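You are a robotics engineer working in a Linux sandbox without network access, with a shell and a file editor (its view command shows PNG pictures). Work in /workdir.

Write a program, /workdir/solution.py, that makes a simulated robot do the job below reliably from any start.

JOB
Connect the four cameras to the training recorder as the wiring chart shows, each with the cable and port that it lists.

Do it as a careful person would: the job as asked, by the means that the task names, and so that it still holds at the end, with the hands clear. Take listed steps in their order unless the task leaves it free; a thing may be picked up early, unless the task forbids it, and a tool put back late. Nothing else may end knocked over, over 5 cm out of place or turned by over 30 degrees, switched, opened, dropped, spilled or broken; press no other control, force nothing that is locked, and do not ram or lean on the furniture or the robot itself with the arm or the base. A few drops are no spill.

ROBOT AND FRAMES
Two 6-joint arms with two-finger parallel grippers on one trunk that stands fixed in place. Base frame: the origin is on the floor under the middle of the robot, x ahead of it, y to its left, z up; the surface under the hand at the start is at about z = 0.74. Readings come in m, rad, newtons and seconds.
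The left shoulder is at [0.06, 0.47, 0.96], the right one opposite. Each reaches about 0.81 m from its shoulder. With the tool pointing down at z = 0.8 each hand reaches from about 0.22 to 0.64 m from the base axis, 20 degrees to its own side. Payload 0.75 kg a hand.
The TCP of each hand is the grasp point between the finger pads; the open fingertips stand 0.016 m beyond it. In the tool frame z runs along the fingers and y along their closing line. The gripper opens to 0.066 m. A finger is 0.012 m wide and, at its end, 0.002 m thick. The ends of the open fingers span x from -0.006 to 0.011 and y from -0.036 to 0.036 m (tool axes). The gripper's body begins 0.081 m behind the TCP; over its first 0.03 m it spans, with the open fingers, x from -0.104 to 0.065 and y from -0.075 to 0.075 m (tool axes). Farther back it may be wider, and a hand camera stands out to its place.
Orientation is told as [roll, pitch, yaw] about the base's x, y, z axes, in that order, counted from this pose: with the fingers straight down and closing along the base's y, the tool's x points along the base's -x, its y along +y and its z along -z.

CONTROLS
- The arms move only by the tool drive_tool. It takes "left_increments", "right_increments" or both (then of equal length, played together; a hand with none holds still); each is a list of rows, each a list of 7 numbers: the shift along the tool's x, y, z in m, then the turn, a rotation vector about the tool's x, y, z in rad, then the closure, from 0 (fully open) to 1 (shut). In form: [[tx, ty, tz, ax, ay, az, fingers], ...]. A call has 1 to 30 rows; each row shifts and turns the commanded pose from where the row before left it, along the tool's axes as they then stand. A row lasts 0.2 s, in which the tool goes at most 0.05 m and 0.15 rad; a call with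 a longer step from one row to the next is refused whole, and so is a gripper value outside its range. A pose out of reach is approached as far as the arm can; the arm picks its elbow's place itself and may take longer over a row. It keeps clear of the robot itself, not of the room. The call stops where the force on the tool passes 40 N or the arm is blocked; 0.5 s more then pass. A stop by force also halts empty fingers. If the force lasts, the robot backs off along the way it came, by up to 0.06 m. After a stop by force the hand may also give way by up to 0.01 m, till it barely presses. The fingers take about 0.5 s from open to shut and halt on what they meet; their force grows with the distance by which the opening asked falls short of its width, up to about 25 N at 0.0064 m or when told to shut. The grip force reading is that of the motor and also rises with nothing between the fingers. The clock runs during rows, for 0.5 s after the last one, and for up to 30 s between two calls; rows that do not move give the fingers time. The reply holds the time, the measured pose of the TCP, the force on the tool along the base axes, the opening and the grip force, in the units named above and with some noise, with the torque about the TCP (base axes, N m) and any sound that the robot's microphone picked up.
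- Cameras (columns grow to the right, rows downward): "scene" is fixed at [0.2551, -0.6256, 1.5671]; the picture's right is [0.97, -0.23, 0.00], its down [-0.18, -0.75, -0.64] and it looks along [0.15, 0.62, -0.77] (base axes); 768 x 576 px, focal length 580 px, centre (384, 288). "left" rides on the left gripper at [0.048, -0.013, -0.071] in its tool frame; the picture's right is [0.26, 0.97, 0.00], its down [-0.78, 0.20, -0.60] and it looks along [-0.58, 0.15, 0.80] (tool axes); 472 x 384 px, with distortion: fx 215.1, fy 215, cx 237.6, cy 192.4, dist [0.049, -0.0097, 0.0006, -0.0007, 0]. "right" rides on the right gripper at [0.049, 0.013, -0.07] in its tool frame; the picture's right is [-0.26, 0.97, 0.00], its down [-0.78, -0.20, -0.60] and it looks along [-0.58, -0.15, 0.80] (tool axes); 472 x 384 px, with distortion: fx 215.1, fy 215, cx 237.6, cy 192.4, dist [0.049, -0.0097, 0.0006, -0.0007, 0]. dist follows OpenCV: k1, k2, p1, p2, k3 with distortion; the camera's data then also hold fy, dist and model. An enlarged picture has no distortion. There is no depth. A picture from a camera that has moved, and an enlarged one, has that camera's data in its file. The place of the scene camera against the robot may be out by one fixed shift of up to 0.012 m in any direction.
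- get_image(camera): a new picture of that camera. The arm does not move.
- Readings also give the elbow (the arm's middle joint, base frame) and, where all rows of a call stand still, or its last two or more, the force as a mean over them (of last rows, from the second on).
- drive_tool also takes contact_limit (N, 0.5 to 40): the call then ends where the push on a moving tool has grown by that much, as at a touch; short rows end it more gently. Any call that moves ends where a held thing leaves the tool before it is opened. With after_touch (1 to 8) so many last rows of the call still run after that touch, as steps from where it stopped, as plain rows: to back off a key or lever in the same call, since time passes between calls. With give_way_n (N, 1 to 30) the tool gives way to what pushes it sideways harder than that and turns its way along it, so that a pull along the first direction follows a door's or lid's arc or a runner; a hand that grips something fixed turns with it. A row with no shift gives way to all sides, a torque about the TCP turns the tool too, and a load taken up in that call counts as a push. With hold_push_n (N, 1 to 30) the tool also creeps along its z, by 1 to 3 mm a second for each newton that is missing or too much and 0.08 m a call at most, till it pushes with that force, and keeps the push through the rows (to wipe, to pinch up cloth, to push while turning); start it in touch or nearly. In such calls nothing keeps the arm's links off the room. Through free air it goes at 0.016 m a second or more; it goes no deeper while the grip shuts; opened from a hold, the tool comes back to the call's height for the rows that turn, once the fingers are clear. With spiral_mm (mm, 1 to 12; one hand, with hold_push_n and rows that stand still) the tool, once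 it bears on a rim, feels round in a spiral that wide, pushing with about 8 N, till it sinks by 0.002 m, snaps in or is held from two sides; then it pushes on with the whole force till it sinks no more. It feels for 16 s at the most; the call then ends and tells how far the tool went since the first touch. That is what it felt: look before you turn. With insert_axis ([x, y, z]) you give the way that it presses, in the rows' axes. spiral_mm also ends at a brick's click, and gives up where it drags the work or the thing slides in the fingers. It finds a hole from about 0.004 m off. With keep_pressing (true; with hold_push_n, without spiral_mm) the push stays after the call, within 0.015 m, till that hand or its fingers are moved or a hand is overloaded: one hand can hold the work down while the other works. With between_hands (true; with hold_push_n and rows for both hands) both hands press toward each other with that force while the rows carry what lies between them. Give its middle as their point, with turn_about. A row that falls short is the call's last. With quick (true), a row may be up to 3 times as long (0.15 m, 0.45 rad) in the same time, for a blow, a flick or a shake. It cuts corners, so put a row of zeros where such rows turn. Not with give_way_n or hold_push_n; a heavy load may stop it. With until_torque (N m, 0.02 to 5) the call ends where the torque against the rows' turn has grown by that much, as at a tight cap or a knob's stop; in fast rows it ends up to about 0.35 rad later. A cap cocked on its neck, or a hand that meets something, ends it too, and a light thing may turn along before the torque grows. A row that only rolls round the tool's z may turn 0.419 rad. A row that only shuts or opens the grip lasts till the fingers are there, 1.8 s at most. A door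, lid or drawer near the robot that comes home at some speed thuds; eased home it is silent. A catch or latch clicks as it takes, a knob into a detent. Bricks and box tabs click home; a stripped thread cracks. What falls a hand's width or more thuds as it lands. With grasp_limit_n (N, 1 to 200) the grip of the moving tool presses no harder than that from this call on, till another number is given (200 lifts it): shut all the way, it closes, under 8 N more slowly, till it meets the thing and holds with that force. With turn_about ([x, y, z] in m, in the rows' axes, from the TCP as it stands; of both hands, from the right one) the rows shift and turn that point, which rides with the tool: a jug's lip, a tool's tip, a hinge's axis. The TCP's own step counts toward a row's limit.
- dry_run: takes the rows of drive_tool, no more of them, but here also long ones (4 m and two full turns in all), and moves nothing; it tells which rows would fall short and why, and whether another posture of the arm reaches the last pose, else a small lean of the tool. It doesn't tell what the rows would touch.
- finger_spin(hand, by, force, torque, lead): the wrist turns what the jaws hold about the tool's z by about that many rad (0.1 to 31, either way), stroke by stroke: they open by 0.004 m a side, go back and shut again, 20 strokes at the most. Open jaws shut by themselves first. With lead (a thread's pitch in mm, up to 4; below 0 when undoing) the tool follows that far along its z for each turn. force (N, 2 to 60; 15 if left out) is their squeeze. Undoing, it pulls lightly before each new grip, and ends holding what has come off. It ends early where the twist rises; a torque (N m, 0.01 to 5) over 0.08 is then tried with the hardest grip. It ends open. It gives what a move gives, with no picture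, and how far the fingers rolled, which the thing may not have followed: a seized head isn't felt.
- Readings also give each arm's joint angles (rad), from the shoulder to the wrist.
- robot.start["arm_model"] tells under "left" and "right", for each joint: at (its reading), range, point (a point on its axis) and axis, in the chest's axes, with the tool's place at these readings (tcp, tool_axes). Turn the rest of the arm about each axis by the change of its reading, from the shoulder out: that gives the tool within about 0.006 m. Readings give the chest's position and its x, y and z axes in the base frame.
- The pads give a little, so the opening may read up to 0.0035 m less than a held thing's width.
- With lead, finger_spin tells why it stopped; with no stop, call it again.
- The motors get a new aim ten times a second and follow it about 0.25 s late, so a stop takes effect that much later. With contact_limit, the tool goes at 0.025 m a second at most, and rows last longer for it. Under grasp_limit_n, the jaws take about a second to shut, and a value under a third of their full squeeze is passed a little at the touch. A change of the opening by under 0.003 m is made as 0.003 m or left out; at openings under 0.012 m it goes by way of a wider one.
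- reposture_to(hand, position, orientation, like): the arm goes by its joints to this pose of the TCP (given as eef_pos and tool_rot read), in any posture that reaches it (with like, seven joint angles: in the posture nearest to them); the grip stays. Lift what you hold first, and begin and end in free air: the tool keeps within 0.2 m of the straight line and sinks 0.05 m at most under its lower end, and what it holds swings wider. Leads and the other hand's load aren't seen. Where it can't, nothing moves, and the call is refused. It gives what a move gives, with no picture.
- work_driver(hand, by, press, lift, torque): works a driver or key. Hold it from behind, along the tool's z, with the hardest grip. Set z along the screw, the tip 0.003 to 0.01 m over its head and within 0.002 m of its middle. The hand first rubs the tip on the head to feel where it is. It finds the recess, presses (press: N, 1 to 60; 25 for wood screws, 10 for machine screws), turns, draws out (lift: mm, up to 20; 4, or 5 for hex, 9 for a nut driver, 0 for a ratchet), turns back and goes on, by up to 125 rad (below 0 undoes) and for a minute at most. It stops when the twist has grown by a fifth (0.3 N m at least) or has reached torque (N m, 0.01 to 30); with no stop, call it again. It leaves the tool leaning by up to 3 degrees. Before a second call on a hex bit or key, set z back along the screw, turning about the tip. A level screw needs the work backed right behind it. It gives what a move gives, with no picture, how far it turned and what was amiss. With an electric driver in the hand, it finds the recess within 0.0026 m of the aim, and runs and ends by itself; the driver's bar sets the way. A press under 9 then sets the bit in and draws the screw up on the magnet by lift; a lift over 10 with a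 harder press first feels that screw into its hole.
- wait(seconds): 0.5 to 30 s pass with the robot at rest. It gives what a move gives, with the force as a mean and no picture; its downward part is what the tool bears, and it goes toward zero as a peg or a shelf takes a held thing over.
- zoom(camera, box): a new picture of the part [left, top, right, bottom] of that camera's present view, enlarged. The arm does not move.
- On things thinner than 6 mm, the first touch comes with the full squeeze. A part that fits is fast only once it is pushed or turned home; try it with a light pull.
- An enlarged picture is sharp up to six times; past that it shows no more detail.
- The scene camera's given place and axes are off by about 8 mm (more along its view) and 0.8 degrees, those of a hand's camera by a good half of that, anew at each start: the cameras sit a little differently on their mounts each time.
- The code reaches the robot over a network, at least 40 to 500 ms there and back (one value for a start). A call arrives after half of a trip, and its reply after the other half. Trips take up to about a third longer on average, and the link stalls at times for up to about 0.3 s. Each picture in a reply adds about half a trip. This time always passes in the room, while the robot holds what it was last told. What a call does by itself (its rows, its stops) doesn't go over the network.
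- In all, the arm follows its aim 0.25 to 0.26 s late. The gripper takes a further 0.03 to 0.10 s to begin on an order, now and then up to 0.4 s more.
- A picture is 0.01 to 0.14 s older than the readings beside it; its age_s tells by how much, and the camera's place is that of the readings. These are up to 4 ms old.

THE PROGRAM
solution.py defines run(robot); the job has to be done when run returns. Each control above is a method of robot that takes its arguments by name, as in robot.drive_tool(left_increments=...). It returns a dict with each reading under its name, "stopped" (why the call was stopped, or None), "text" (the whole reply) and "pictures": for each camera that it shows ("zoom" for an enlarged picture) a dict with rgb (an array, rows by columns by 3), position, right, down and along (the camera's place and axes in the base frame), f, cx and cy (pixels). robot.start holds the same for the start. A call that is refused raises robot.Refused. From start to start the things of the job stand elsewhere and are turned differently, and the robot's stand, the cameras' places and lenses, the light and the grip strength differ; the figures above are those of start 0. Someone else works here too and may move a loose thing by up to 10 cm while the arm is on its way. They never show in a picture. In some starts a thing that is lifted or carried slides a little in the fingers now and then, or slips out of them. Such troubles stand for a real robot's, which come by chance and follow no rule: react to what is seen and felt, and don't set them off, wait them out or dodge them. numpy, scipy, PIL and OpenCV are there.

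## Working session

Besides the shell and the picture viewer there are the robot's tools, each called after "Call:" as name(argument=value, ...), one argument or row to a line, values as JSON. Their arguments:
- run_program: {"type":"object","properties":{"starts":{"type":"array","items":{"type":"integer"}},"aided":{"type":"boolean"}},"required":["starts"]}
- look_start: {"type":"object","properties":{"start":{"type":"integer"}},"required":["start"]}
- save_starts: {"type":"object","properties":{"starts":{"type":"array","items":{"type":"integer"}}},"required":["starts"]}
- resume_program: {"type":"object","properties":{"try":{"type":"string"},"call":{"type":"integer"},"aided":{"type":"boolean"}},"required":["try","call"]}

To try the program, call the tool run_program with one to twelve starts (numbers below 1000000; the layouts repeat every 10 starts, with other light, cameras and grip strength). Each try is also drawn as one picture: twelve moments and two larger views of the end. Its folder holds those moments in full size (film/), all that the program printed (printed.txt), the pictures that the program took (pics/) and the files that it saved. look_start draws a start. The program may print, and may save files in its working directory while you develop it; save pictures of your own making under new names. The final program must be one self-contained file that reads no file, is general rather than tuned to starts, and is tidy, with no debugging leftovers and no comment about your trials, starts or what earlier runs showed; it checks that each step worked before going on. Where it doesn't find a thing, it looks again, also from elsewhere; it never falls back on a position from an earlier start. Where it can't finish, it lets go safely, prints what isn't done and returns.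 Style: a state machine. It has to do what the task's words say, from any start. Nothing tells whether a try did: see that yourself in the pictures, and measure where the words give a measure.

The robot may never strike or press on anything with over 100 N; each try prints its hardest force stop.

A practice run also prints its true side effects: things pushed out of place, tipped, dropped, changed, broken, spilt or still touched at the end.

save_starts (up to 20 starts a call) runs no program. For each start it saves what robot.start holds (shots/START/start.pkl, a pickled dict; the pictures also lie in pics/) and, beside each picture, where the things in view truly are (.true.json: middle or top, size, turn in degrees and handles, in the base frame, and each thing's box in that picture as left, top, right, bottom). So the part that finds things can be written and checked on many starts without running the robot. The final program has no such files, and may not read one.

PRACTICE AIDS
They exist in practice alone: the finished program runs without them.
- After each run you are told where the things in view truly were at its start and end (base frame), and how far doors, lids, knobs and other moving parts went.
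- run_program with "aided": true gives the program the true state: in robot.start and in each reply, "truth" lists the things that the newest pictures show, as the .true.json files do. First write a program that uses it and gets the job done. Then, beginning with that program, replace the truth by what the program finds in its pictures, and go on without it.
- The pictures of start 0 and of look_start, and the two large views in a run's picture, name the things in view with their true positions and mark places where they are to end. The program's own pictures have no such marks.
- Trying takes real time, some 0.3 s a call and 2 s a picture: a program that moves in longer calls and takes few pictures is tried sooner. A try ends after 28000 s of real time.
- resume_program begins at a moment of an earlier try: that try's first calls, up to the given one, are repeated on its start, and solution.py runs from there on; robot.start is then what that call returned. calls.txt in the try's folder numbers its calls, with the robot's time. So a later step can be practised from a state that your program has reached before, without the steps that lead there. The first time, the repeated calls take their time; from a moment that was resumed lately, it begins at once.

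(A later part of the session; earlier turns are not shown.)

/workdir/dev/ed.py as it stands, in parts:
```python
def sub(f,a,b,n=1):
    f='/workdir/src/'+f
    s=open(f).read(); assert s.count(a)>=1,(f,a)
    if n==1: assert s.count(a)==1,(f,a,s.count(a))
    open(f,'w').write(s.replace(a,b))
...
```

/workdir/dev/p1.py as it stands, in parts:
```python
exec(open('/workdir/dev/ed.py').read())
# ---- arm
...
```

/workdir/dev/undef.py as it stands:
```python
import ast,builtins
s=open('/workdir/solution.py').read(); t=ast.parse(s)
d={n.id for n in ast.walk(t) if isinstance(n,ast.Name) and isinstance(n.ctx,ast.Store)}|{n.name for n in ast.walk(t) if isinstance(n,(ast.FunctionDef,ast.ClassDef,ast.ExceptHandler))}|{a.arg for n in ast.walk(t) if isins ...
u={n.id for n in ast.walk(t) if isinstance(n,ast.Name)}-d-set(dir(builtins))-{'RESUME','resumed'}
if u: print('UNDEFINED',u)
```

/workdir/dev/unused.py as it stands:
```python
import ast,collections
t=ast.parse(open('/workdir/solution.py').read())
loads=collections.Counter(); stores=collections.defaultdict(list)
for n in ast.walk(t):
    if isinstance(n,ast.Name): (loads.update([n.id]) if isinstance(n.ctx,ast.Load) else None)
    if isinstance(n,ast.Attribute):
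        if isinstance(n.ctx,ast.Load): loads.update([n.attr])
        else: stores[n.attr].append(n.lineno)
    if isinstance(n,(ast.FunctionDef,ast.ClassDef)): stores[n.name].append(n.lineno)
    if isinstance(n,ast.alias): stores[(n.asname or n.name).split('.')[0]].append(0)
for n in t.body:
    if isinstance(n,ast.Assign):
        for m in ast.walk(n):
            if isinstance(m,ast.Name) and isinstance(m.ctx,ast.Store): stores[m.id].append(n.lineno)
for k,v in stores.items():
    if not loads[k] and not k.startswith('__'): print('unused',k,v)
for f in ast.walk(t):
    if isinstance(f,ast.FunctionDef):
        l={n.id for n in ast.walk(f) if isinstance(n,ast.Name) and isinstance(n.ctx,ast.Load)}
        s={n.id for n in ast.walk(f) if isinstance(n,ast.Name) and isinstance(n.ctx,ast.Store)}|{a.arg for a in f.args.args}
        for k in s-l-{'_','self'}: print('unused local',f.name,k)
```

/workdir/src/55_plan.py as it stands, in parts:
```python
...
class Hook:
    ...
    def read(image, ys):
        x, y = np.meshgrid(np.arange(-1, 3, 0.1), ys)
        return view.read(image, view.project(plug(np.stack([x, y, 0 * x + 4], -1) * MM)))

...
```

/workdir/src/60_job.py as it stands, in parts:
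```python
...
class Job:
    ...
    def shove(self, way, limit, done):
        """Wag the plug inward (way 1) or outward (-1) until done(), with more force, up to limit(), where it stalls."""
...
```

```bash
cd /workdir && grep -n "def shove" -A50 src/60_job.py src/50_hand.py | head -120; cat dev/final.sh; cat dev/ed.py
```

```text
src/60_job.py:112:    def shove(self, way, limit, done):
src/60_job.py-113-        """Wag the plug inward (way 1) or outward (-1) until done(), with more force, up to limit(), where it stalls."""
src/60_job.py-114-        force = 5
src/60_job.py-115-        for _ in range(20):
src/60_job.py-116-            if done() or force > limit():
src/60_job.py-117-                break
src/60_job.py-118-            depth, aside, up = self.tip
src/60_job.py-119-            self.push([self.aimed(depth + way * 0.45 * (k + 1), aside, up) @ Pose(R=turn(Z * wag * 0.6))
src/60_job.py-120-                       for k, wag in enumerate(WAGGING[:5] + (0,))], way * force)
src/60_job.py-121-            dbg('shove', way * force, np.round(self.tip, 1), np.round(self.target.step_to(self.hand.pose @ self.held)[3:] / DEG, 1), self.hand.readings[self.hand.side + '_ft_force'])  #D
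src/60_job.py-122-            force += 1 if way * (self.tip[0] - depth) > 1.6 else 4
src/60_job.py-123-        self.hand.relax()
src/60_job.py-124-        return done()
src/60_job.py-125-
src/60_job.py-126-    def well_held(self):
src/60_job.py-127-        """Whether the fingers hold the boot squarely by its sides, so that it can be plugged in."""
src/60_job.py-128-        offset = self.pick.grip.held.step_to(self.held)
src/60_job.py-129-        return (abs(self.hand.width - BOOT_WIDTH + MM) < 1.3 * MM and abs(offset[3]) < 5 * DEG and offset[2] > -4 * MM
src/60_job.py-130-                and self.pick.grip.tilt == self.pick.final.tilt
src/60_job.py-131-                and insertion_cost(self.hand, self.pick.socket, self.held) < np.inf)
src/60_job.py-132-
src/60_job.py-133-    def fit_held(self, view, least_share, wide=False):
src/60_job.py-134-        """Measure how the plug sits between the fingers; True if it shows there."""
src/60_job.py-135-        model = plug_model(self.pick.cable, view.near_finger)
src/60_job.py-136-        starts = [np.zeros(6)]
src/60_job.py-137-        if wide:
src/60_job.py-138-            starts += [np.r_[x * MM, 0, z * MM, 0, pitch, 0]
src/60_job.py-139-                       for x, z, pitch in lattice([-5, 0, 5], [0, -4], [-0.25, 0, 0.25, 0.5])]
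src/60_job.py-140-            starts += [np.r_[0, 0, 0, roll, 0, 0] for roll in (-0.75, -0.4, 0.4, 0.75, 1.57)]
src/60_job.py-141-            starts += [self.held.step_to(self.pick.grip.tool.inverse)]
src/60_job.py-142-        fit = max((fit_edges(view, model, view.tool @ self.held.nudged(start), [3 * MM] * 3 + [0.08, 0.15, 0.08],
src/60_job.py-143-                             (14, 10, 7, 5, 3, 2, 2)) for start in starts), key=lambda fit: fit.count)
src/60_job.py-144-        dbg('held', fit.count, round(fit.share, 2), fmt(self.pick.grip.held.inverse @ view.tool.inverse @ fit.pose), 'w', self.hand.width)  #D
src/60_job.py-145-        shot(view, 'held', fit.pose)  #D
src/60_job.py-146-        if fit.share < 0.7 and not wide:
src/60_job.py-147-            return self.fit_held(view, least_share, True)
src/60_job.py-148-        if fit.share < least_share or fit.count < 40:
src/60_job.py-149-            return False
src/60_job.py-150-        self.held = view.tool.inverse @ fit.pose
src/60_job.py-151-        return True
src/60_job.py-152-
src/60_job.py-153-    def measure_loose(self, rough, zoom, shift, span):
src/60_job.py-154-        """Measure the picked cable's plug near a rough pose, and note its roll. Gives the picture, the pose that
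src/60_job.py-155-        the plug would have if it lay flat at its height, and its pitch; None if it does not show."""
src/60_job.py-156-        cable = self.pick.cable
src/60_job.py-157-        view = self.hand.look(rough(BOOT_MIDDLE), zoom)
src/60_job.py-158-        fit = fit_plug(view, cable, rough, shift, span, self.seen)
src/60_job.py-159-        dbg('lying' if zoom < 3 else 'high', fit.count, round(fit.share, 2), fmt(fit.pose))  #D
src/60_job.py-160-        shot(view, 'lying' if zoom < 3 else 'high', fit.pose)  #D
src/60_job.py-161-        if fit.share < 0.4:
src/60_job.py-162-            return None
#!/bin/bash
# the tidy build: all source files without the lines tagged #D
cd /workdir; cat src/[1-6]*.py | grep -v '#D$' > solution.py
python3 -m py_compile solution.py; python3 dev/undef.py; python3 dev/unused.py; wc -l solution.py
def sub(f,a,b,n=1):
    f='/workdir/src/'+f
    s=open(f).read(); assert s.count(a)>=1,(f,a)
    if n==1: assert s.count(a)==1,(f,a,s.count(a))
    open(f,'w').write(s.replace(a,b))
def cut(f,a,b,new):
    f='/workdir/src/'+f
    s=open(f).read(); assert s.count(a)==1,(f,a,s.count(a)); i=s.index(a); j=s.index(b,i+1) if b else len(s)
    open(f,'w').write(s[:i]+new+s[j:])
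A,V,M,H,P,J='20_arm.py','30_vision.py','40_models.py','50_hand.py','55_plan.py','60_job.py'
```

```bash
cd /workdir && sed -n 1,112p src/60_job.py | grep -v '#D$'
```

```text
# ---------------------------------------------------------------- the job

CABLE_COUNT = 4
MOST_PICKS, MOST_TUCKS = 110, 8
CARRY_Z = TABLE_Z + 0.085
LIGHT_PINCH = 3
CHART_LOOKS = ((0, 0.995), (0, 0.95), (0, 1.05), (0.1, 1.0), (-0.1, 1.0), (0, 0.9), (0, 1.12))
LOOKOUTS = ((0.49, 0.3), (0.49, 0.04), (0.49, -0.3), (0.49, -0.1), (0.52, 0.2), (0.53, 0.37),
            (0.52, -0.2), (0.53, -0.37), (0.55, 0.01))
RAKINGS = ((0, 1.5), (16, 0.5), (-28, 6))
WAGGING = (0.02, 0.045, 0, -0.045, -0.02, 0.02, 0.045, 0, -0.045, 0)


class Job:
    """The state machine: each state is a method that returns the next one, or None at the end."""

    def __init__(self, robot):
        readings = dict(robot.start)
        self.hands = [Hand(robot, side, readings) for side in ('left', 'right')]
        self.hand = self.hands[0]
        self.cables, self.sockets, self.sights, self.views, self.hooks = [], [], [], [], []
        self.chart_looks, self.lookouts = CHART_LOOKS, []
        self.pick = self.seen = self.held = self.target = self.broken_step = None
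        self.picks_left, self.tucks_left, self.tries_left = MOST_PICKS, MOST_TUCKS, 0
        self.face_depth, self.leaning = 0.0, None

    def run(self):
        state = self.calibrate
        while state:
            try:
                state = state()
            except Exception as error:
                print(f'The step "{state.__name__}" failed: {error}')
                self.broken_step, state = state, {self.recover: self.finish, self.finish: None}.get(state, self.recover)

    # ------------------------------------------------------------ helpers

    def park(self, hand):
        return hand.go(tool_pose([0.27, 0.4 * hand.sign, 1.08]))

    def use(self, hand):
        if hand is not self.hand:
            self.park(self.hand)
        self.hand = hand
        return hand

    def plan(self, sightings):
        return [pick for sighting in sightings for pick in plan_picks(sighting, self.hands, self.views)]

    def begin(self, picks):
        """The state that begins the best of the picks."""
        self.pick, self.tries_left = min(picks, key=lambda pick: pick.cost), 3
        return self.rake if self.pick.grip is RAKE else self.tug if self.pick.tail else self.approach

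    @property
    def devices(self):
        return [box for socket in self.sockets if socket.pose for box in socket.boxes]

    @property
    def not_home(self):
        return [socket for socket in self.sockets if socket.proud or socket.slack]

    @property
    def bench_middle(self):
        """The middle of the free bench before the devices."""
        return np.array([np.mean([socket.pose.t[0] for socket in self.sockets if socket.pose]) - 0.17, 0, TABLE_Z])

    def note_sockets(self, view, seen, shift, angle):
        """Add what a picture shows of the sockets, to within so much (m, rad), to what is known."""
        for socket, pose in seen.items():
            socket.pose = socket.pose or pose
            self.sights.append(Sight(self.hand, view, socket, pose, shift, angle))
        if seen:
            reconcile(self.hands, self.sights)
        self.note_obstacles()

    def note_obstacles(self):
        for hand in self.hands:
            hand.obstacles = [STAND] + self.devices

    @property
    def tip(self):
        """The held plug's tip in the socket's frame: depth, aside and up, in mm."""
        return (self.target.inverse @ self.hand.pose @ self.held)(NOSE_TIP) / MM

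    @property
    def depth(self):
        """How far the tip is past the face as that was felt, in mm."""
        return self.tip[0] - self.face_depth

    @property
    def all_in(self):
        return self.depth > SEATED_DEPTH / MM - 0.8

    @property
    def snapped(self):
        """Whether the plug has been heard to go home."""
        return 'snap' in self.hand.heard or 'click' in self.hand.heard

    def aimed(self, depth, aside, up):
        """The tool's pose that puts the tip there."""
        return at_socket(self.target, self.held, depth * MM, aside * MM, up * MM)

    def push(self, poses, inward, upward=0.0):
        """Follow the poses with the tip pushing (N); False if the arm was stopped."""
        return self.hand.follow(poses, self.target.R @ [inward, 0, upward], self.held(NOSE_TIP), 0) is not None

    def shove(self, way, limit, done):
```

```bash
cd /workdir && sed -n 560,760p src/60_job.py | grep -v '#D$'
```

```text
        if cable.astray:
            cable.astray = pick.socket.begun = False
        cable.laid.append(place.t)
        cable.roll = 0.0 if pick.tail else cable.roll
        return self.let_go

    def give_up(self):
        """This hand does not get the plug in as it holds it now."""
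        self.pick.socket.setbacks[self.hand.side] += 1
        return self.lay_down

    def let_go(self):
        """Leave the plug; a way that has left it where it was will not be the first choice again."""
        self.pick.cable.tried.append((self.pick.origin, self.pick.tail))
        self.leave()
        return self.survey

    # ------------------------------------------------------------ plugging in

    def carry(self):
        hand = self.hand
        self.target = self.pick.socket.pose
        if hand.go(at_socket(self.target, self.held, -0.04, 0, 0.01), CARRY_Z):
            return self.align
        return self.give_up

    def align(self):
        """Close in on the socket, low and a little to its side so that the camera sees both it and the plug.
        A partly hidden socket tells its distance badly, so that is kept near what is known."""
        hand, socket = self.hand, self.pick.socket
        self.tries_left -= 1
        for gap, aside in ((26, 6), (11, 4)):
            if not hand.glide(self.aimed(-gap, -aside * hand.sign, -3)):
                return self.give_up
            view = hand.look(((hand.pose @ self.held).t + self.target.t) / 2, 3.4)
            if hand.width < 7 * MM:
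                return self.let_go
            if gap > 20 and not self.fit_held(view, 0.55):
                return self.give_up
            if gap > 20 and not self.well_held():
                return self.regrip
            plug = view.tool @ self.held
            hidden = view.fingers | grow(view.mask(plug(NOSE), plug(BOOT)) | view.coloured & (view.saturation > 0.3), 3)
            places = match_sockets(view, socket.pose, socket.framed, hidden, [(gap / 2 + 2) * MM] * 2)
            fit = fit_edges(view, socket_model(socket.framed, hidden), places[0][1],
                            [MM, 8 * MM, 8 * MM] + [0.015] * 3, (6, 4, 3, 2)) if places else Fit(self.target)
            if fit.share > 0.6:
                self.note_sockets(view, {socket: fit.pose}, 0.4 * MM, 10 * DEG)
                self.target = Pose(self.sights[-1].pose.t, socket.pose.R)
            elif gap > 20:
                return self.align if self.tries_left > 0 else self.give_up
        return self.enter

    def enter(self):
        """Touch the face just above the socket, and wag the tip down over it until it slips in."""
        hand = self.hand
        hand.heard, self.face_depth = '', 0.0
        hand.move([self.aimed(-8, 0, 6.5), self.aimed(-5.5, 0, 5.5), self.aimed(-3, 0, 4.5)])
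        if hand.follow([self.aimed(-0.5, 0, 4), self.aimed(1.2, 0, 3.5)], rest=0) is None:
            return self.withdraw
        self.push([self.aimed(1.2, 0, 3.5)], 2.5)
        self.face_depth = np.clip(self.tip[0], -1.5, 2.8)
        for goal in (-0.3, -0.3, -1.3, 1.2):
            depth, aside, up = self.tip
            if depth > self.face_depth + (1.8 if up < 2.5 else 4):
                break
            self.push([self.aimed(self.face_depth + 1.2 * share, aside * (1 - share), up + (goal - up) * share)
                       @ Pose(R=turn(Z * wag)) for share, wag in zip(np.linspace(0.1, 1, 10), WAGGING)],
                      2.5, np.clip(goal - up, -0.5, 0.5))
        return self.seat

    def seat(self):
        """Push straight on until the latch is heard or the plug is all the way in; hard only where it is well in."""
        def limit():
            return np.clip(3 * self.depth, 8, 30) if self.depth < full + 0.5 else 16 * (self.depth < full + 9)

        full = SEATED_DEPTH / MM
        if self.shove(1, limit, lambda: self.snapped) or self.all_in and np.abs(self.tip[1:]).max() < 2.5:
            return self.press
        return self.withdraw

    def press(self):
        """Press a latched plug to the end of its socket."""
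        self.shove(1, lambda: 17, lambda: self.all_in)
        depth, aside, up = self.tip
        self.push([self.aimed(depth + step, aside, up) for step in (1, 2)], 8)
        self.hand.relax()
        return self.release

    def withdraw(self):
        """Draw the plug back for another try. One that sticks in the socket is let go and looked at."""
        hand = self.hand
        if not self.shove(-1, lambda: 30, lambda: self.depth < 2):
            self.tries_left -= 1
            return self.seat if self.tries_left > 0 else self.release
        hand.follow(hand.pose.line_to(self.aimed(-12, *self.tip[1:]), 4 * MM, 0.1), rest=3)
        if hand.width < BOOT_HEIGHT - MM:
            return self.release
        return self.align if self.tries_left > 0 else self.give_up

    def release(self):
        hand = self.hand
        hand.open_to(0.024)
        hand.follow(hand.pose.line_to(backed(hand.pose, 0.03), 0.01, 0.1) + [backed(hand.pose, 0.05), backed(hand.pose, 0.07)])
        hand.open_to(FULL_OPENING)
        return self.verify

    def verify(self):
        """See how the plug stands in its socket."""
        socket = self.pick.socket
        plug = standing_plug(self.hand.look(socket.pose(BOOT_MIDDLE), 2.8), socket)
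        if plug and self.snapped:
            socket.latched_gap = np.clip(socket.gap_to(plug) - MM, 0, MOST_GAP)
        socket.filled, socket.proud = socket.filled or self.snapped or bool(plug), socket.stands_out(plug)
        if socket.filled:
            socket.cable.laid, socket.cable.roll = [], 0.0
        return self.retake if self.not_home and self.picks_left > 0 else self.survey

    def retake(self):
        """Pinch a plug that is proud or slack, to push it home."""
        socket = self.not_home[0]
        slack, socket.proud, socket.slack, socket.filled = socket.slack, False, False, False
        self.picks_left, self.tries_left, socket.presses_left = self.picks_left - 5, 3, socket.presses_left - 1
        self.note_obstacles()
        ways, socket.filled = inserters(socket, self.hands), True
        if not ways:
            return self.survey
        hand, grip = min(ways, key=ways.get)
        self.use(hand).open_to(FULL_OPENING, 0)
        plug = hand.go(backed(socket.pose @ grip.tool, 0.05)) and standing_plug(hand.look(socket.pose(BOOT_MIDDLE), 2.8), socket)
        proud = socket.stands_out(plug)
        if not (proud or plug and slack):
            return self.survey
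        plug, socket.filled = Pose(plug.t, socket.pose.R), not proud
        self.pick = Pick(Sighting(socket.cable, plug, [], 0), socket, hand, grip, plug, 0, 0, grip)
        self.target = plug @ Pose(X * max(socket.gap_to(plug), MOST_GAP))
        self.held, self.face_depth, hand.heard = grip.held, 0.0, ''
        hand.open_to(0.026)
        for distance in (0.015, 0):
            hand.place(backed(plug @ grip.tool, distance), 1.5 * MM, 2)
        hand.pinch()
        return self.seat if proud else self.press

    # ------------------------------------------------------------ ending

    def check_stand(self):
        """Look back along the foot of the stand for a loop of cable that leans on it."""
        self.note_obstacles()
        for hand in sorted(self.hands, key=lambda hand: hand is not self.hand):
            point = STAND_FOOT + Y * 0.16 * hand.sign
            poses = (hand.vantage(point, distance, slope * DEG, heading * DEG)
                     for heading, distance, slope in product((180, 160, -160, 140, -140), (0.24, 0.2), (68, 60)))
            self.use(hand).open_to(FULL_OPENING, 0)
            if not any(hand.go(pose) for pose in islice((pose for pose in poses if hand.can(pose, 0.012)), 4)):
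                continue
            view = hand.look(point, 1.1)
            for cable in self.cables:
                apex = leaning_point(view, cable)
                if apex is not None:
                    self.leaning = cable, apex
                    return self.tuck if self.tucks_left > 0 else self.inspect
        self.leaning = None
        return self.inspect

    def tuck(self):
        """Draw a leaning loop off the stand by one of its legs, and let it back, low, into the gap underneath."""
        (cable, apex), self.tucks_left = self.leaning, self.tucks_left - 1
        hand = self.hands[int(apex[1] < 0)]
        view = self.look_down(hand, np.array([STAND_X + 0.08, apex[1], TABLE_Z]))
        ways = leg_pinches(view, cable, hand, apex) if view else []
        if not ways:
            return self.check_stand
        _, spot, grip = min(ways, key=lambda way: way[0])
        cable.tried.append((spot.t, None))
        pinched = self.pinch_cable(cable, spot, grip)
        if pinched:
            spot, tool = pinched
            away = spot.R[:, 0] * np.sign(spot.R[0, 0])
            dipped = Pose(spot.t + Z * 2 * MM, turn(np.cross(away, Z) * 10 * DEG)) @ tool.shifted(-spot.t)
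            hand.relax()
            for backs in ((0.01, 0.02, 0.03, 0.04), np.arange(0.035, -0.001, -0.005)):
                way = [dipped.shifted(away * back) for back in backs]
                hand.move(list(takewhile(lambda pose: hand.can(pose, 0), way)) or [hand.pose])
```

```bash
cd /workdir && diff <(cat dev/src_b076/[1-6]*.py | grep -v '#D$') <(cat src/[1-6]*.py | grep -v '#D$')
```

```text
953c953,954
<     """A socket that the chart names."""
---
>     """A socket that the chart names. Its plug is proud if it is not in as far as the latch,
>     and slack if it has only been drawn back within the latch's play."""
958,959c959,960
<         self.begun = self.filled = self.proud = False
<         self.setbacks = {'left': 0, 'right': 0}
---
>         self.begun = self.filled = self.proud = self.slack = False
>         self.setbacks, self.presses_left = {'left': 0, 'right': 0}, 2
1355a1357,1366
> def shows_nose(view, plug):
>     """Whether a strip of a standing plug's clear nose shows before the boot, brighter than the face beside it."""
>     def read(image, ys):
>         x, y = np.meshgrid(np.arange(-1, 3, 0.1), ys)
>         return view.read(image, view.project(plug(np.stack([x, y, 0 * x + 4], -1) * MM)))
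> 
>     strip = np.median(read(view.rgb.min(2), np.linspace(-4.5, 4.5, 15)), 0).max()
>     return strip > np.percentile(read(view.grey, [-9, -8.5, -8, 8, 8.5, 9]), 75)
> 
> 
1561a1573,1576
>     def not_home(self):
>         return [socket for socket in self.sockets if socket.proud or socket.slack]
> 
>     @property
1589a1605,1608
>     def all_in(self):
>         return self.depth > SEATED_DEPTH / MM - 0.8
> 
>     @property
2088,2091c2107,2113
<         if self.shove(1, limit, lambda: self.snapped):
<             self.shove(1, lambda: 13, lambda: self.depth > full - 0.8)
<         elif self.depth < full - 0.8 or np.abs(self.tip[1:]).max() > 2.5:
<             return self.withdraw
---
>         if self.shove(1, limit, lambda: self.snapped) or self.all_in and np.abs(self.tip[1:]).max() < 2.5:
>             return self.press
>         return self.withdraw
> 
>     def press(self):
>         """Press a latched plug to the end of its socket."""
>         self.shove(1, lambda: 17, lambda: self.all_in)
2121c2143
<         socket.filled, socket.proud = self.snapped or bool(plug), socket.stands_out(plug)
---
>         socket.filled, socket.proud = socket.filled or self.snapped or bool(plug), socket.stands_out(plug)
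2124c2146
<         return self.press_home if socket.proud and self.picks_left > 0 else self.survey
---
>         return self.retake if self.not_home and self.picks_left > 0 else self.survey
2126,2129c2148,2152
<     def press_home(self):
<         """Pinch a plug that stands proud of its socket, to push it in."""
<         socket = next(socket for socket in self.sockets if socket.proud)
<         self.picks_left, self.tries_left, socket.filled = self.picks_left - 5, 3, False
---
>     def retake(self):
>         """Pinch a plug that is proud or slack, to push it home."""
>         socket = self.not_home[0]
>         slack, socket.proud, socket.slack, socket.filled = socket.slack, False, False, False
>         self.picks_left, self.tries_left, socket.presses_left = self.picks_left - 5, 3, socket.presses_left - 1
2131c2154
<         ways, socket.filled, socket.proud = inserters(socket, self.hands), True, False
---
>         ways, socket.filled = inserters(socket, self.hands), True
2137c2160,2161
<         if not socket.stands_out(plug):
---
>         proud = socket.stands_out(plug)
>         if not (proud or plug and slack):
2139c2163
<         plug, socket.filled = Pose(plug.t, socket.pose.R), False
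---
>         plug, socket.filled = Pose(plug.t, socket.pose.R), not proud
2141c2165,2166
<         self.target, self.held, self.face_depth, hand.heard = plug @ Pose(X * socket.gap_to(plug)), grip.held, 0.0, ''
---
>         self.target = plug @ Pose(X * max(socket.gap_to(plug), MOST_GAP))
>         self.held, self.face_depth, hand.heard = grip.held, 0.0, ''
2146c2171
<         return self.seat
---
>         return self.seat if proud else self.press
2193c2218
<         plugs, begun = {}, [socket for socket in self.sockets if socket.begun]
---
>         seen, begun = {}, [socket for socket in self.sockets if socket.begun]
2197c2222
<                 if not plugs.get(socket) and self.use(hand).go(pose):
---
>                 if socket not in seen and self.use(hand).go(pose):
2200c2225,2226
<                     plugs = {other: plugs.get(other) or standing_plug(view, other) for other in begun}
---
>                     plugs = {other: standing_plug(view, other) for other in begun if other not in seen}
>                     seen.update({other: (view, plug) for other, plug in plugs.items() if plug})
2202c2228,2230
<             socket.filled, socket.proud = bool(plugs.get(socket)), socket.stands_out(plugs.get(socket))
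---
>             view, plug = seen.get(socket, (None, None))
>             socket.filled, socket.proud = bool(plug), socket.stands_out(plug)
>             socket.slack = socket.filled and socket.presses_left > 0 and shows_nose(view, plug)
2205,2206c2233,2234
<         if any(socket.proud for socket in begun):
<             return self.press_home
---
>         if self.not_home:
>             return self.retake
```

```bash
cd /workdir && grep -n "def follow" -A62 src/20_arm.py | grep -v '#D$'; grep -n "def relax" -A14 src/20_arm.py
```

```text
168:    def follow(self, poses, force=np.zeros(3), at=np.zeros(3), rest=1):
169-        """Pass through the poses, pushing with a force at a point of the tool.
170-        Gives the joints' planned path, or None if the arm was stopped."""
171-        path, aims = self.chain.track(self.joints, poses), []
172-        if path is None:
173-            return None
174-        lead = np.clip(self.lead - self.strain, self.upper_edge - self.band(path[0]), self.upper_edge)
175-        tool, J = self.chain.forward(path[0])
176-        self.strain = J.T @ np.r_[force, np.cross(tool.R @ at, force)] / JOINT_STIFFNESS
177-        for step, q in zip(np.diff(path, axis=0), path[1:]):
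178-            before, lead = lead, np.where(np.abs(step) > 2e-4, self.upper_edge - (step < 0) * self.band(q), lead)
179-            if not aims and np.abs(lead - before).max() > 0.02:
180-                aims.append(self.aim_for(path[0] + lead))
181-            aims.append(self.aim_for(q + lead))
182-        return path if self.drive(aims, rest) else None
183-
184-    def move(self, poses):
185-        """Follow the poses through free air, and learn from where the joints come to rest."""
186-        path = self.follow(poses)
187-        if path is not None:
188-            self.learn_band(path)
189-        return path is not None
190-
191-    def glide(self, goal, stride=0.012):
192-        return self.move(self.pose.line_to(goal, stride, 0.08))
193-
194-    def learn_band(self, path):
195-        """A joint that has surely moved one way at last rests at that edge of its band."""
196-        q, lead, steps = self.joints, self.lead, np.diff(path, axis=0)
197-        way, band = np.sign(steps[-1]), self.band(q)
198-        onward = np.cumprod(steps[::-1] * way > -2e-4, axis=0)
199-        run = (steps[::-1] * way * onward).sum(0)
200-        sure = (run > 0.004 + band / 3) | (onward[-1] > 0) & (run > 1e-3) & ((q - path[0]) * way > 2e-3)
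201-        edge = np.where(sure, lead + (way < 0) * band, np.clip(self.upper_edge, lead, lead + band))
202-        if sure[1] and way[1] < 0:
203-            self.shoulder_play = np.clip(self.shoulder_play - 0.6 * (edge - self.upper_edge)[1] / self.lever(q), 0.03, 0.13)
204-            edge[1] = self.upper_edge[1]
205-        self.upper_edge = np.clip(self.upper_edge + 0.75 * (edge - self.upper_edge), -0.05, 0.05)
206-
207-    def place(self, goal, tolerance=1.2 * MM, tries=3):
208-        """Bring the tool's reading close to the goal; False if something stops it."""
209-        for _ in range(tries):
210-            if not self.glide(goal):
211-                return False
212-            length, angle = self.pose.distance(goal)
213-            if length < tolerance and angle < tolerance * 20:
214-                break
215-        return True
216-
217-
218-# ---------------------------------------------------------------- keeping clear
219-
220-def lattice(xs, ys, zs):
221-    return np.stack(np.meshgrid(xs, ys, zs), -1).reshape(-1, 3)
222-
223-
224-GRIPPER_BODY = np.vstack([
225-    lattice([-30, 30], np.linspace(-75, 75, 7), [-75, -110]),
226-    lattice([-95], [-28, 0, 28], [-105]), lattice([-105], [-28, 0, 28], [-130]), lattice([-62], [-20, 20], [-90]),
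227-    lattice([65], [-25, 0, 25], [-68, -92]), lattice([-42, 42], [-42, 0, 42], [-150, -200, -240])]) * MM
228-GRIPPER = np.vstack([GRIPPER_BODY] + [
229-    lattice([-2 - 0.331 * up, 8 + 0.209 * up], [-14 - 0.43 * up, 14 + 0.43 * up], [16 - up]) * MM for up in range(0, 57, 7)])
230-OPEN_TIPS = lattice([-2, 8], [-36, 36], [16]) * MM
163:    def relax(self):
164-        """Stop pushing: aim each joint at the middle of its band."""
165-        q, self.strain = self.joints, np.zeros(6)
166-        self.drive([self.aim_for(q + self.upper_edge - self.band(q) / 2)], 1)
167-
168-    def follow(self, poses, force=np.zeros(3), at=np.zeros(3), rest=1):
169-        """Pass through the poses, pushing with a force at a point of the tool.
170-        Gives the joints' planned path, or None if the arm was stopped."""
171-        path, aims = self.chain.track(self.joints, poses), []
172-        if path is None:
173-            return None
174-        lead = np.clip(self.lead - self.strain, self.upper_edge - self.band(path[0]), self.upper_edge)
175-        tool, J = self.chain.forward(path[0])
176-        self.strain = J.T @ np.r_[force, np.cross(tool.R @ at, force)] / JOINT_STIFFNESS
177-        for step, q in zip(np.diff(path, axis=0), path[1:]):
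```

```bash
cd /workdir && ls runs | tail -20; d=$(ls -d runs/077* | head -1); find $d -name printed.txt | head; grep -h "shove\|pressed\|slack\|proud\|home" $(find $d -name printed.txt) | cut -c1-170 | head -90
```

```text
073_start407
073_start408
073_start409
073_start410
073_start411
074_start416
075_start406
076_start500
076_start501
076_start502
076_start503
076_start504
076_start505
076_start506
076_start507
076_start508
076_start509
076_start510
076_start516
077_start413
runs/077_start413/printed.txt
```

```bash
cd /workdir && cut -c1-170 runs/077_start413/printed.txt | grep -v "^ *$" | head -120; sed -n 120,163p src/20_arm.py
```

```text
        q = self.chain.elbow_up(pose, spare)
        room = -1 if q is None else ((q - self.bias - self.chain.limits.T) * [[1], [-1]]).min()
        return q if room > 0.06 + 10 * spare else None

    def lever(self, q):
        return max(0.25, abs(self.chain.forward(q)[1][2, 1]))

    def band(self, q):
        """The width of each joint's band; the shoulder's grows with the arm's weight on it."""
        return np.array([0.005, self.shoulder_play * self.lever(q), 0.011, 0.004, 0.005, 0.004])

    def aim_for(self, q):
        return self.chain.forward(q - self.bias + self.strain)[0]

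    def drive(self, aims, rest=0, **options):
        """Pass through the aims, then rest for some rows; True if nothing stopped the arm."""
        aims = [pose for a, b in zip([self.aim] + aims, aims) for pose in a.line_to(b, 0.045, 0.14)]
        aims += (aims[-1:] or [self.aim]) * rest
        for first in range(0, len(aims), 30):
            rows, last = [], self.aim
            for aim in aims[first:first + 30]:
                step = np.round(last.step_to(aim), 4)
                rows.append([*map(float, step), self.closure])
                last = last.nudged(step)
            reply = self.robot.drive_tool(**{self.side + '_increments': rows}, **options)
            self.aim = last
            self.readings.update(reply)
            self.heard += reply.get('heard') or ''
            fell_short = any(words in reply['text'] for words in ('out of reach', 'now the measured'))
            self.upper_edge = USUAL_EDGE if fell_short else self.upper_edge
            if reply['stopped'] or fell_short or self.aim.distance(self.read_pose)[0] > 0.06:
                self.aim, self.strain = self.read_pose, np.zeros(6)
                return False
        return True

    def open_to(self, width, rest=3):
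        self.closure = round(float(np.clip(1 - width / FULL_OPENING, 0, 1)), 3)
        self.drive([], rest)

    def pinch(self, force=FULL_SQUEEZE):
        self.closure = 1.0
        self.drive([], 5, grasp_limit_n=force)

    def relax(self):
```

```bash
cd /workdir && ls -la runs/077_start413 | head -20; cat dev/x_press.py | head -60
```

```text
total 25992
drwxr-xr-x   5 agent agent     4096 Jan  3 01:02 .
drwxr-xr-x 252 agent agent    12288 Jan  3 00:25 ..
-rw-r--r--   1 agent agent    19702 Jan  1  1970 calls.txt
-rw-r--r--   1 agent agent     9370 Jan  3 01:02 dbg.txt
drwxr-xr-x   2 agent agent     4096 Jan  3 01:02 film
-rw-r--r--   1 agent agent  1281650 Jan  1  1970 film.png
-rw-r--r--   1 agent agent 25139905 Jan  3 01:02 log.pkl
drwxr-xr-x   2 agent agent     4096 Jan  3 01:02 pics
-rw-r--r--   1 agent agent        0 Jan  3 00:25 printed.txt
-rw-r--r--   1 agent agent   127582 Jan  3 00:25 solution.py
drwxr-xr-x   2 agent agent     4096 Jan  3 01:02 v
TIME_CAP=3000
_shows_nose=shows_nose
_forced=[8]
def shows_nose(view,plug):
    real=_shows_nose(view,plug); dbg('nose',bool(real),np.round(plug.t,3))
    _forced[0]-=1
    return real or _forced[0]>=0
def resumed(job):
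    for s in job.sockets: s.slack,s.presses_left,s.latched_gap=False,2,0.0
    return job.inspect
```

```bash
cd /workdir && cut -c1-150 runs/077_start413/dbg.txt | grep "shove\|pressed\|slack\|proud\|home\|nose" | head -90
```

```text
[667] nose False [ 0.472 -0.36   0.772]
[667] nose False [0.47  0.028 0.772]
[667] nose False [ 0.472 -0.225  0.772]
[667] nose False [ 0.47  -0.044  0.772]
[667] nose False [0.473 0.245 0.772]
[667] nose False [0.47  0.064 0.772]
[667] nose False [0.473 0.381 0.772]
[667] nose True [ 0.469 -0.008  0.772]
[667] ## slack the purple cable's camera
[677] shove 5 [11.9 -0.  -0.9] [-0.2  0.2 -0.2] [-26.6, -6.7, 14.3]
[678] shove 9 [12.2  0.  -1.2] [-0.1  0.4 -0.2] [-32.3, -6.5, 14.1]
[679] shove 13 [12.5  0.  -1.7] [-0.1  0.4 -0.2] [-34.3, -5.8, 13.0]
[680] shove 17 [13.   0.1 -1.2] [-0.4  0.2  0.2] [-2.3, 0.4, 5.7]
[682] pressed [13.   0.3 -1.1]
[683] ## home the purple cable's camera [12.9  0.2 -1.1] face 0.0
[687] ## slack the purple cable's recorder port
[697] shove 5 [11.8 -0.7  2.9] [0.2 0.1 0.3] [-13.7, 8.7, 6.8]
[698] shove 9 [12.  -0.7  2.8] [0.2 0.1 0.5] [-24.0, 16.3, 6.6]
[699] shove 13 [11.9 -0.5  2.9] [0.5 0.1 0.1] [-0.4, -0.2, 2.3]
[700] shove 17 [12.7 -0.8  3.2] [ 0.3 -0.3 -0.2] [-23.4, 3.7, 3.0]
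[702] pressed [12.6 -0.8  3.2]
[703] ## home the purple cable's recorder port [12.3 -0.5  3.4] face 0.0
[707] ## slack the orange cable's camera
[715] shove 5 [10.9  0.3  0. ] [-0.3  0.   0.3] [-20.8, -7.8, 4.7]
[716] shove 9 [11.1  0.3  0.1] [-0.4  0.   0.4] [-23.0, -5.4, 8.3]
[717] shove 13 [11.5  0.4  0.2] [-0.3 -0.1  0.4] [-24.8, -5.6, 8.0]
[718] shove 17 [11.9  0.5  0. ] [-0.4  0.   0.5] [-36.8, -11.2, 9.6]
[720] pressed [ 5.5  0.1 -0.5]
[721] ## home the orange cable's camera [-10.4   4.2  -6. ] face 0.0
[725] ## slack the orange cable's recorder port
[851] nose False [ 0.471 -0.36   0.772]
[851] nose False [0.47  0.028 0.773]
[851] nose False [ 0.47  -0.044  0.772]
[851] nose False [0.473 0.245 0.772]
[851] nose False [0.471 0.064 0.772]
[851] nose False [0.473 0.381 0.772]
[851] nose False [ 0.47  -0.007  0.772]
[879] shove 5 [ 6.7  0.1 -0.2] [-0.3 -0.   0.1] [-10.9, -7.0, 2.1]
[880] shove 6 [ 8.9  0.3 -0. ] [-0.2 -0.1  0.3] [-18.3, -7.5, 7.4]
[881] shove 7 [10.5  0.2 -0.3] [-0.3  0.1  0.4] [-18.9, -6.4, 5.6]
[882] shove 11 [13.6  0.2 -0. ] [-0.2 -0.2  0.4] [-17.9, -6.4, 4.3]
[885] pressed [14.   0.3 -0.1]
[886] ## home the orange cable's camera [13.9  0.2  0.1] face 0.6
[916] nose False [ 0.472 -0.361  0.772]
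[916] nose False [0.47  0.028 0.772]
[916] nose False [ 0.472 -0.225  0.772]
[916] nose False [ 0.47  -0.044  0.772]
[916] nose False [0.473 0.245 0.772]
[916] nose False [0.47  0.064 0.772]
[916] nose False [0.473 0.381 0.772]
[916] nose False [ 0.469 -0.008  0.772]
```

```bash
cd /workdir && grep -n "def width" -B2 -A4 src/20_arm.py && python3 - <<'E'
exec(open('/workdir/dev/ed.py').read())
sub(J,'''        """Press a latched plug to the end of its socket."""
        self.shove(1, lambda: 17, lambda: self.all_in)
''','''        """Press a latched plug to the end of its socket, keeping short of the arm's stop on force."""
        self.shove(1, lambda: 13 * (self.hand.load < 28), lambda: self.all_in)
''')
E
grep -n "_ft_force" src/*.py | grep -v '#D$'
```

```text
108-
109-    @property
110:    def width(self):
111-        return self.readings[self.side + '_width']
112-
113-    @property
114-    def lead(self):
```

```bash
cd /workdir && python3 - <<'E'
exec(open('/workdir/dev/ed.py').read())
sub(A,'''        return self.readings[self.side + '_width']

''','''        return self.readings[self.side + '_width']

    @property
    def load(self):
        return np.linalg.norm(self.readings[self.side + '_ft_force'])

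''')
E
dev/final.sh && grep -n "dbg\|say(\|shot(\|open(\|#D\|pickle" solution.py | head; cp solution.py dev/solution_b078.py; rm -rf dev/src_b078; cp -r src dev/src_b078; df -h /workdir | tail -1
```

```text
2265 solution.py
/dev/vda        252G   23G   59G  28% /
```

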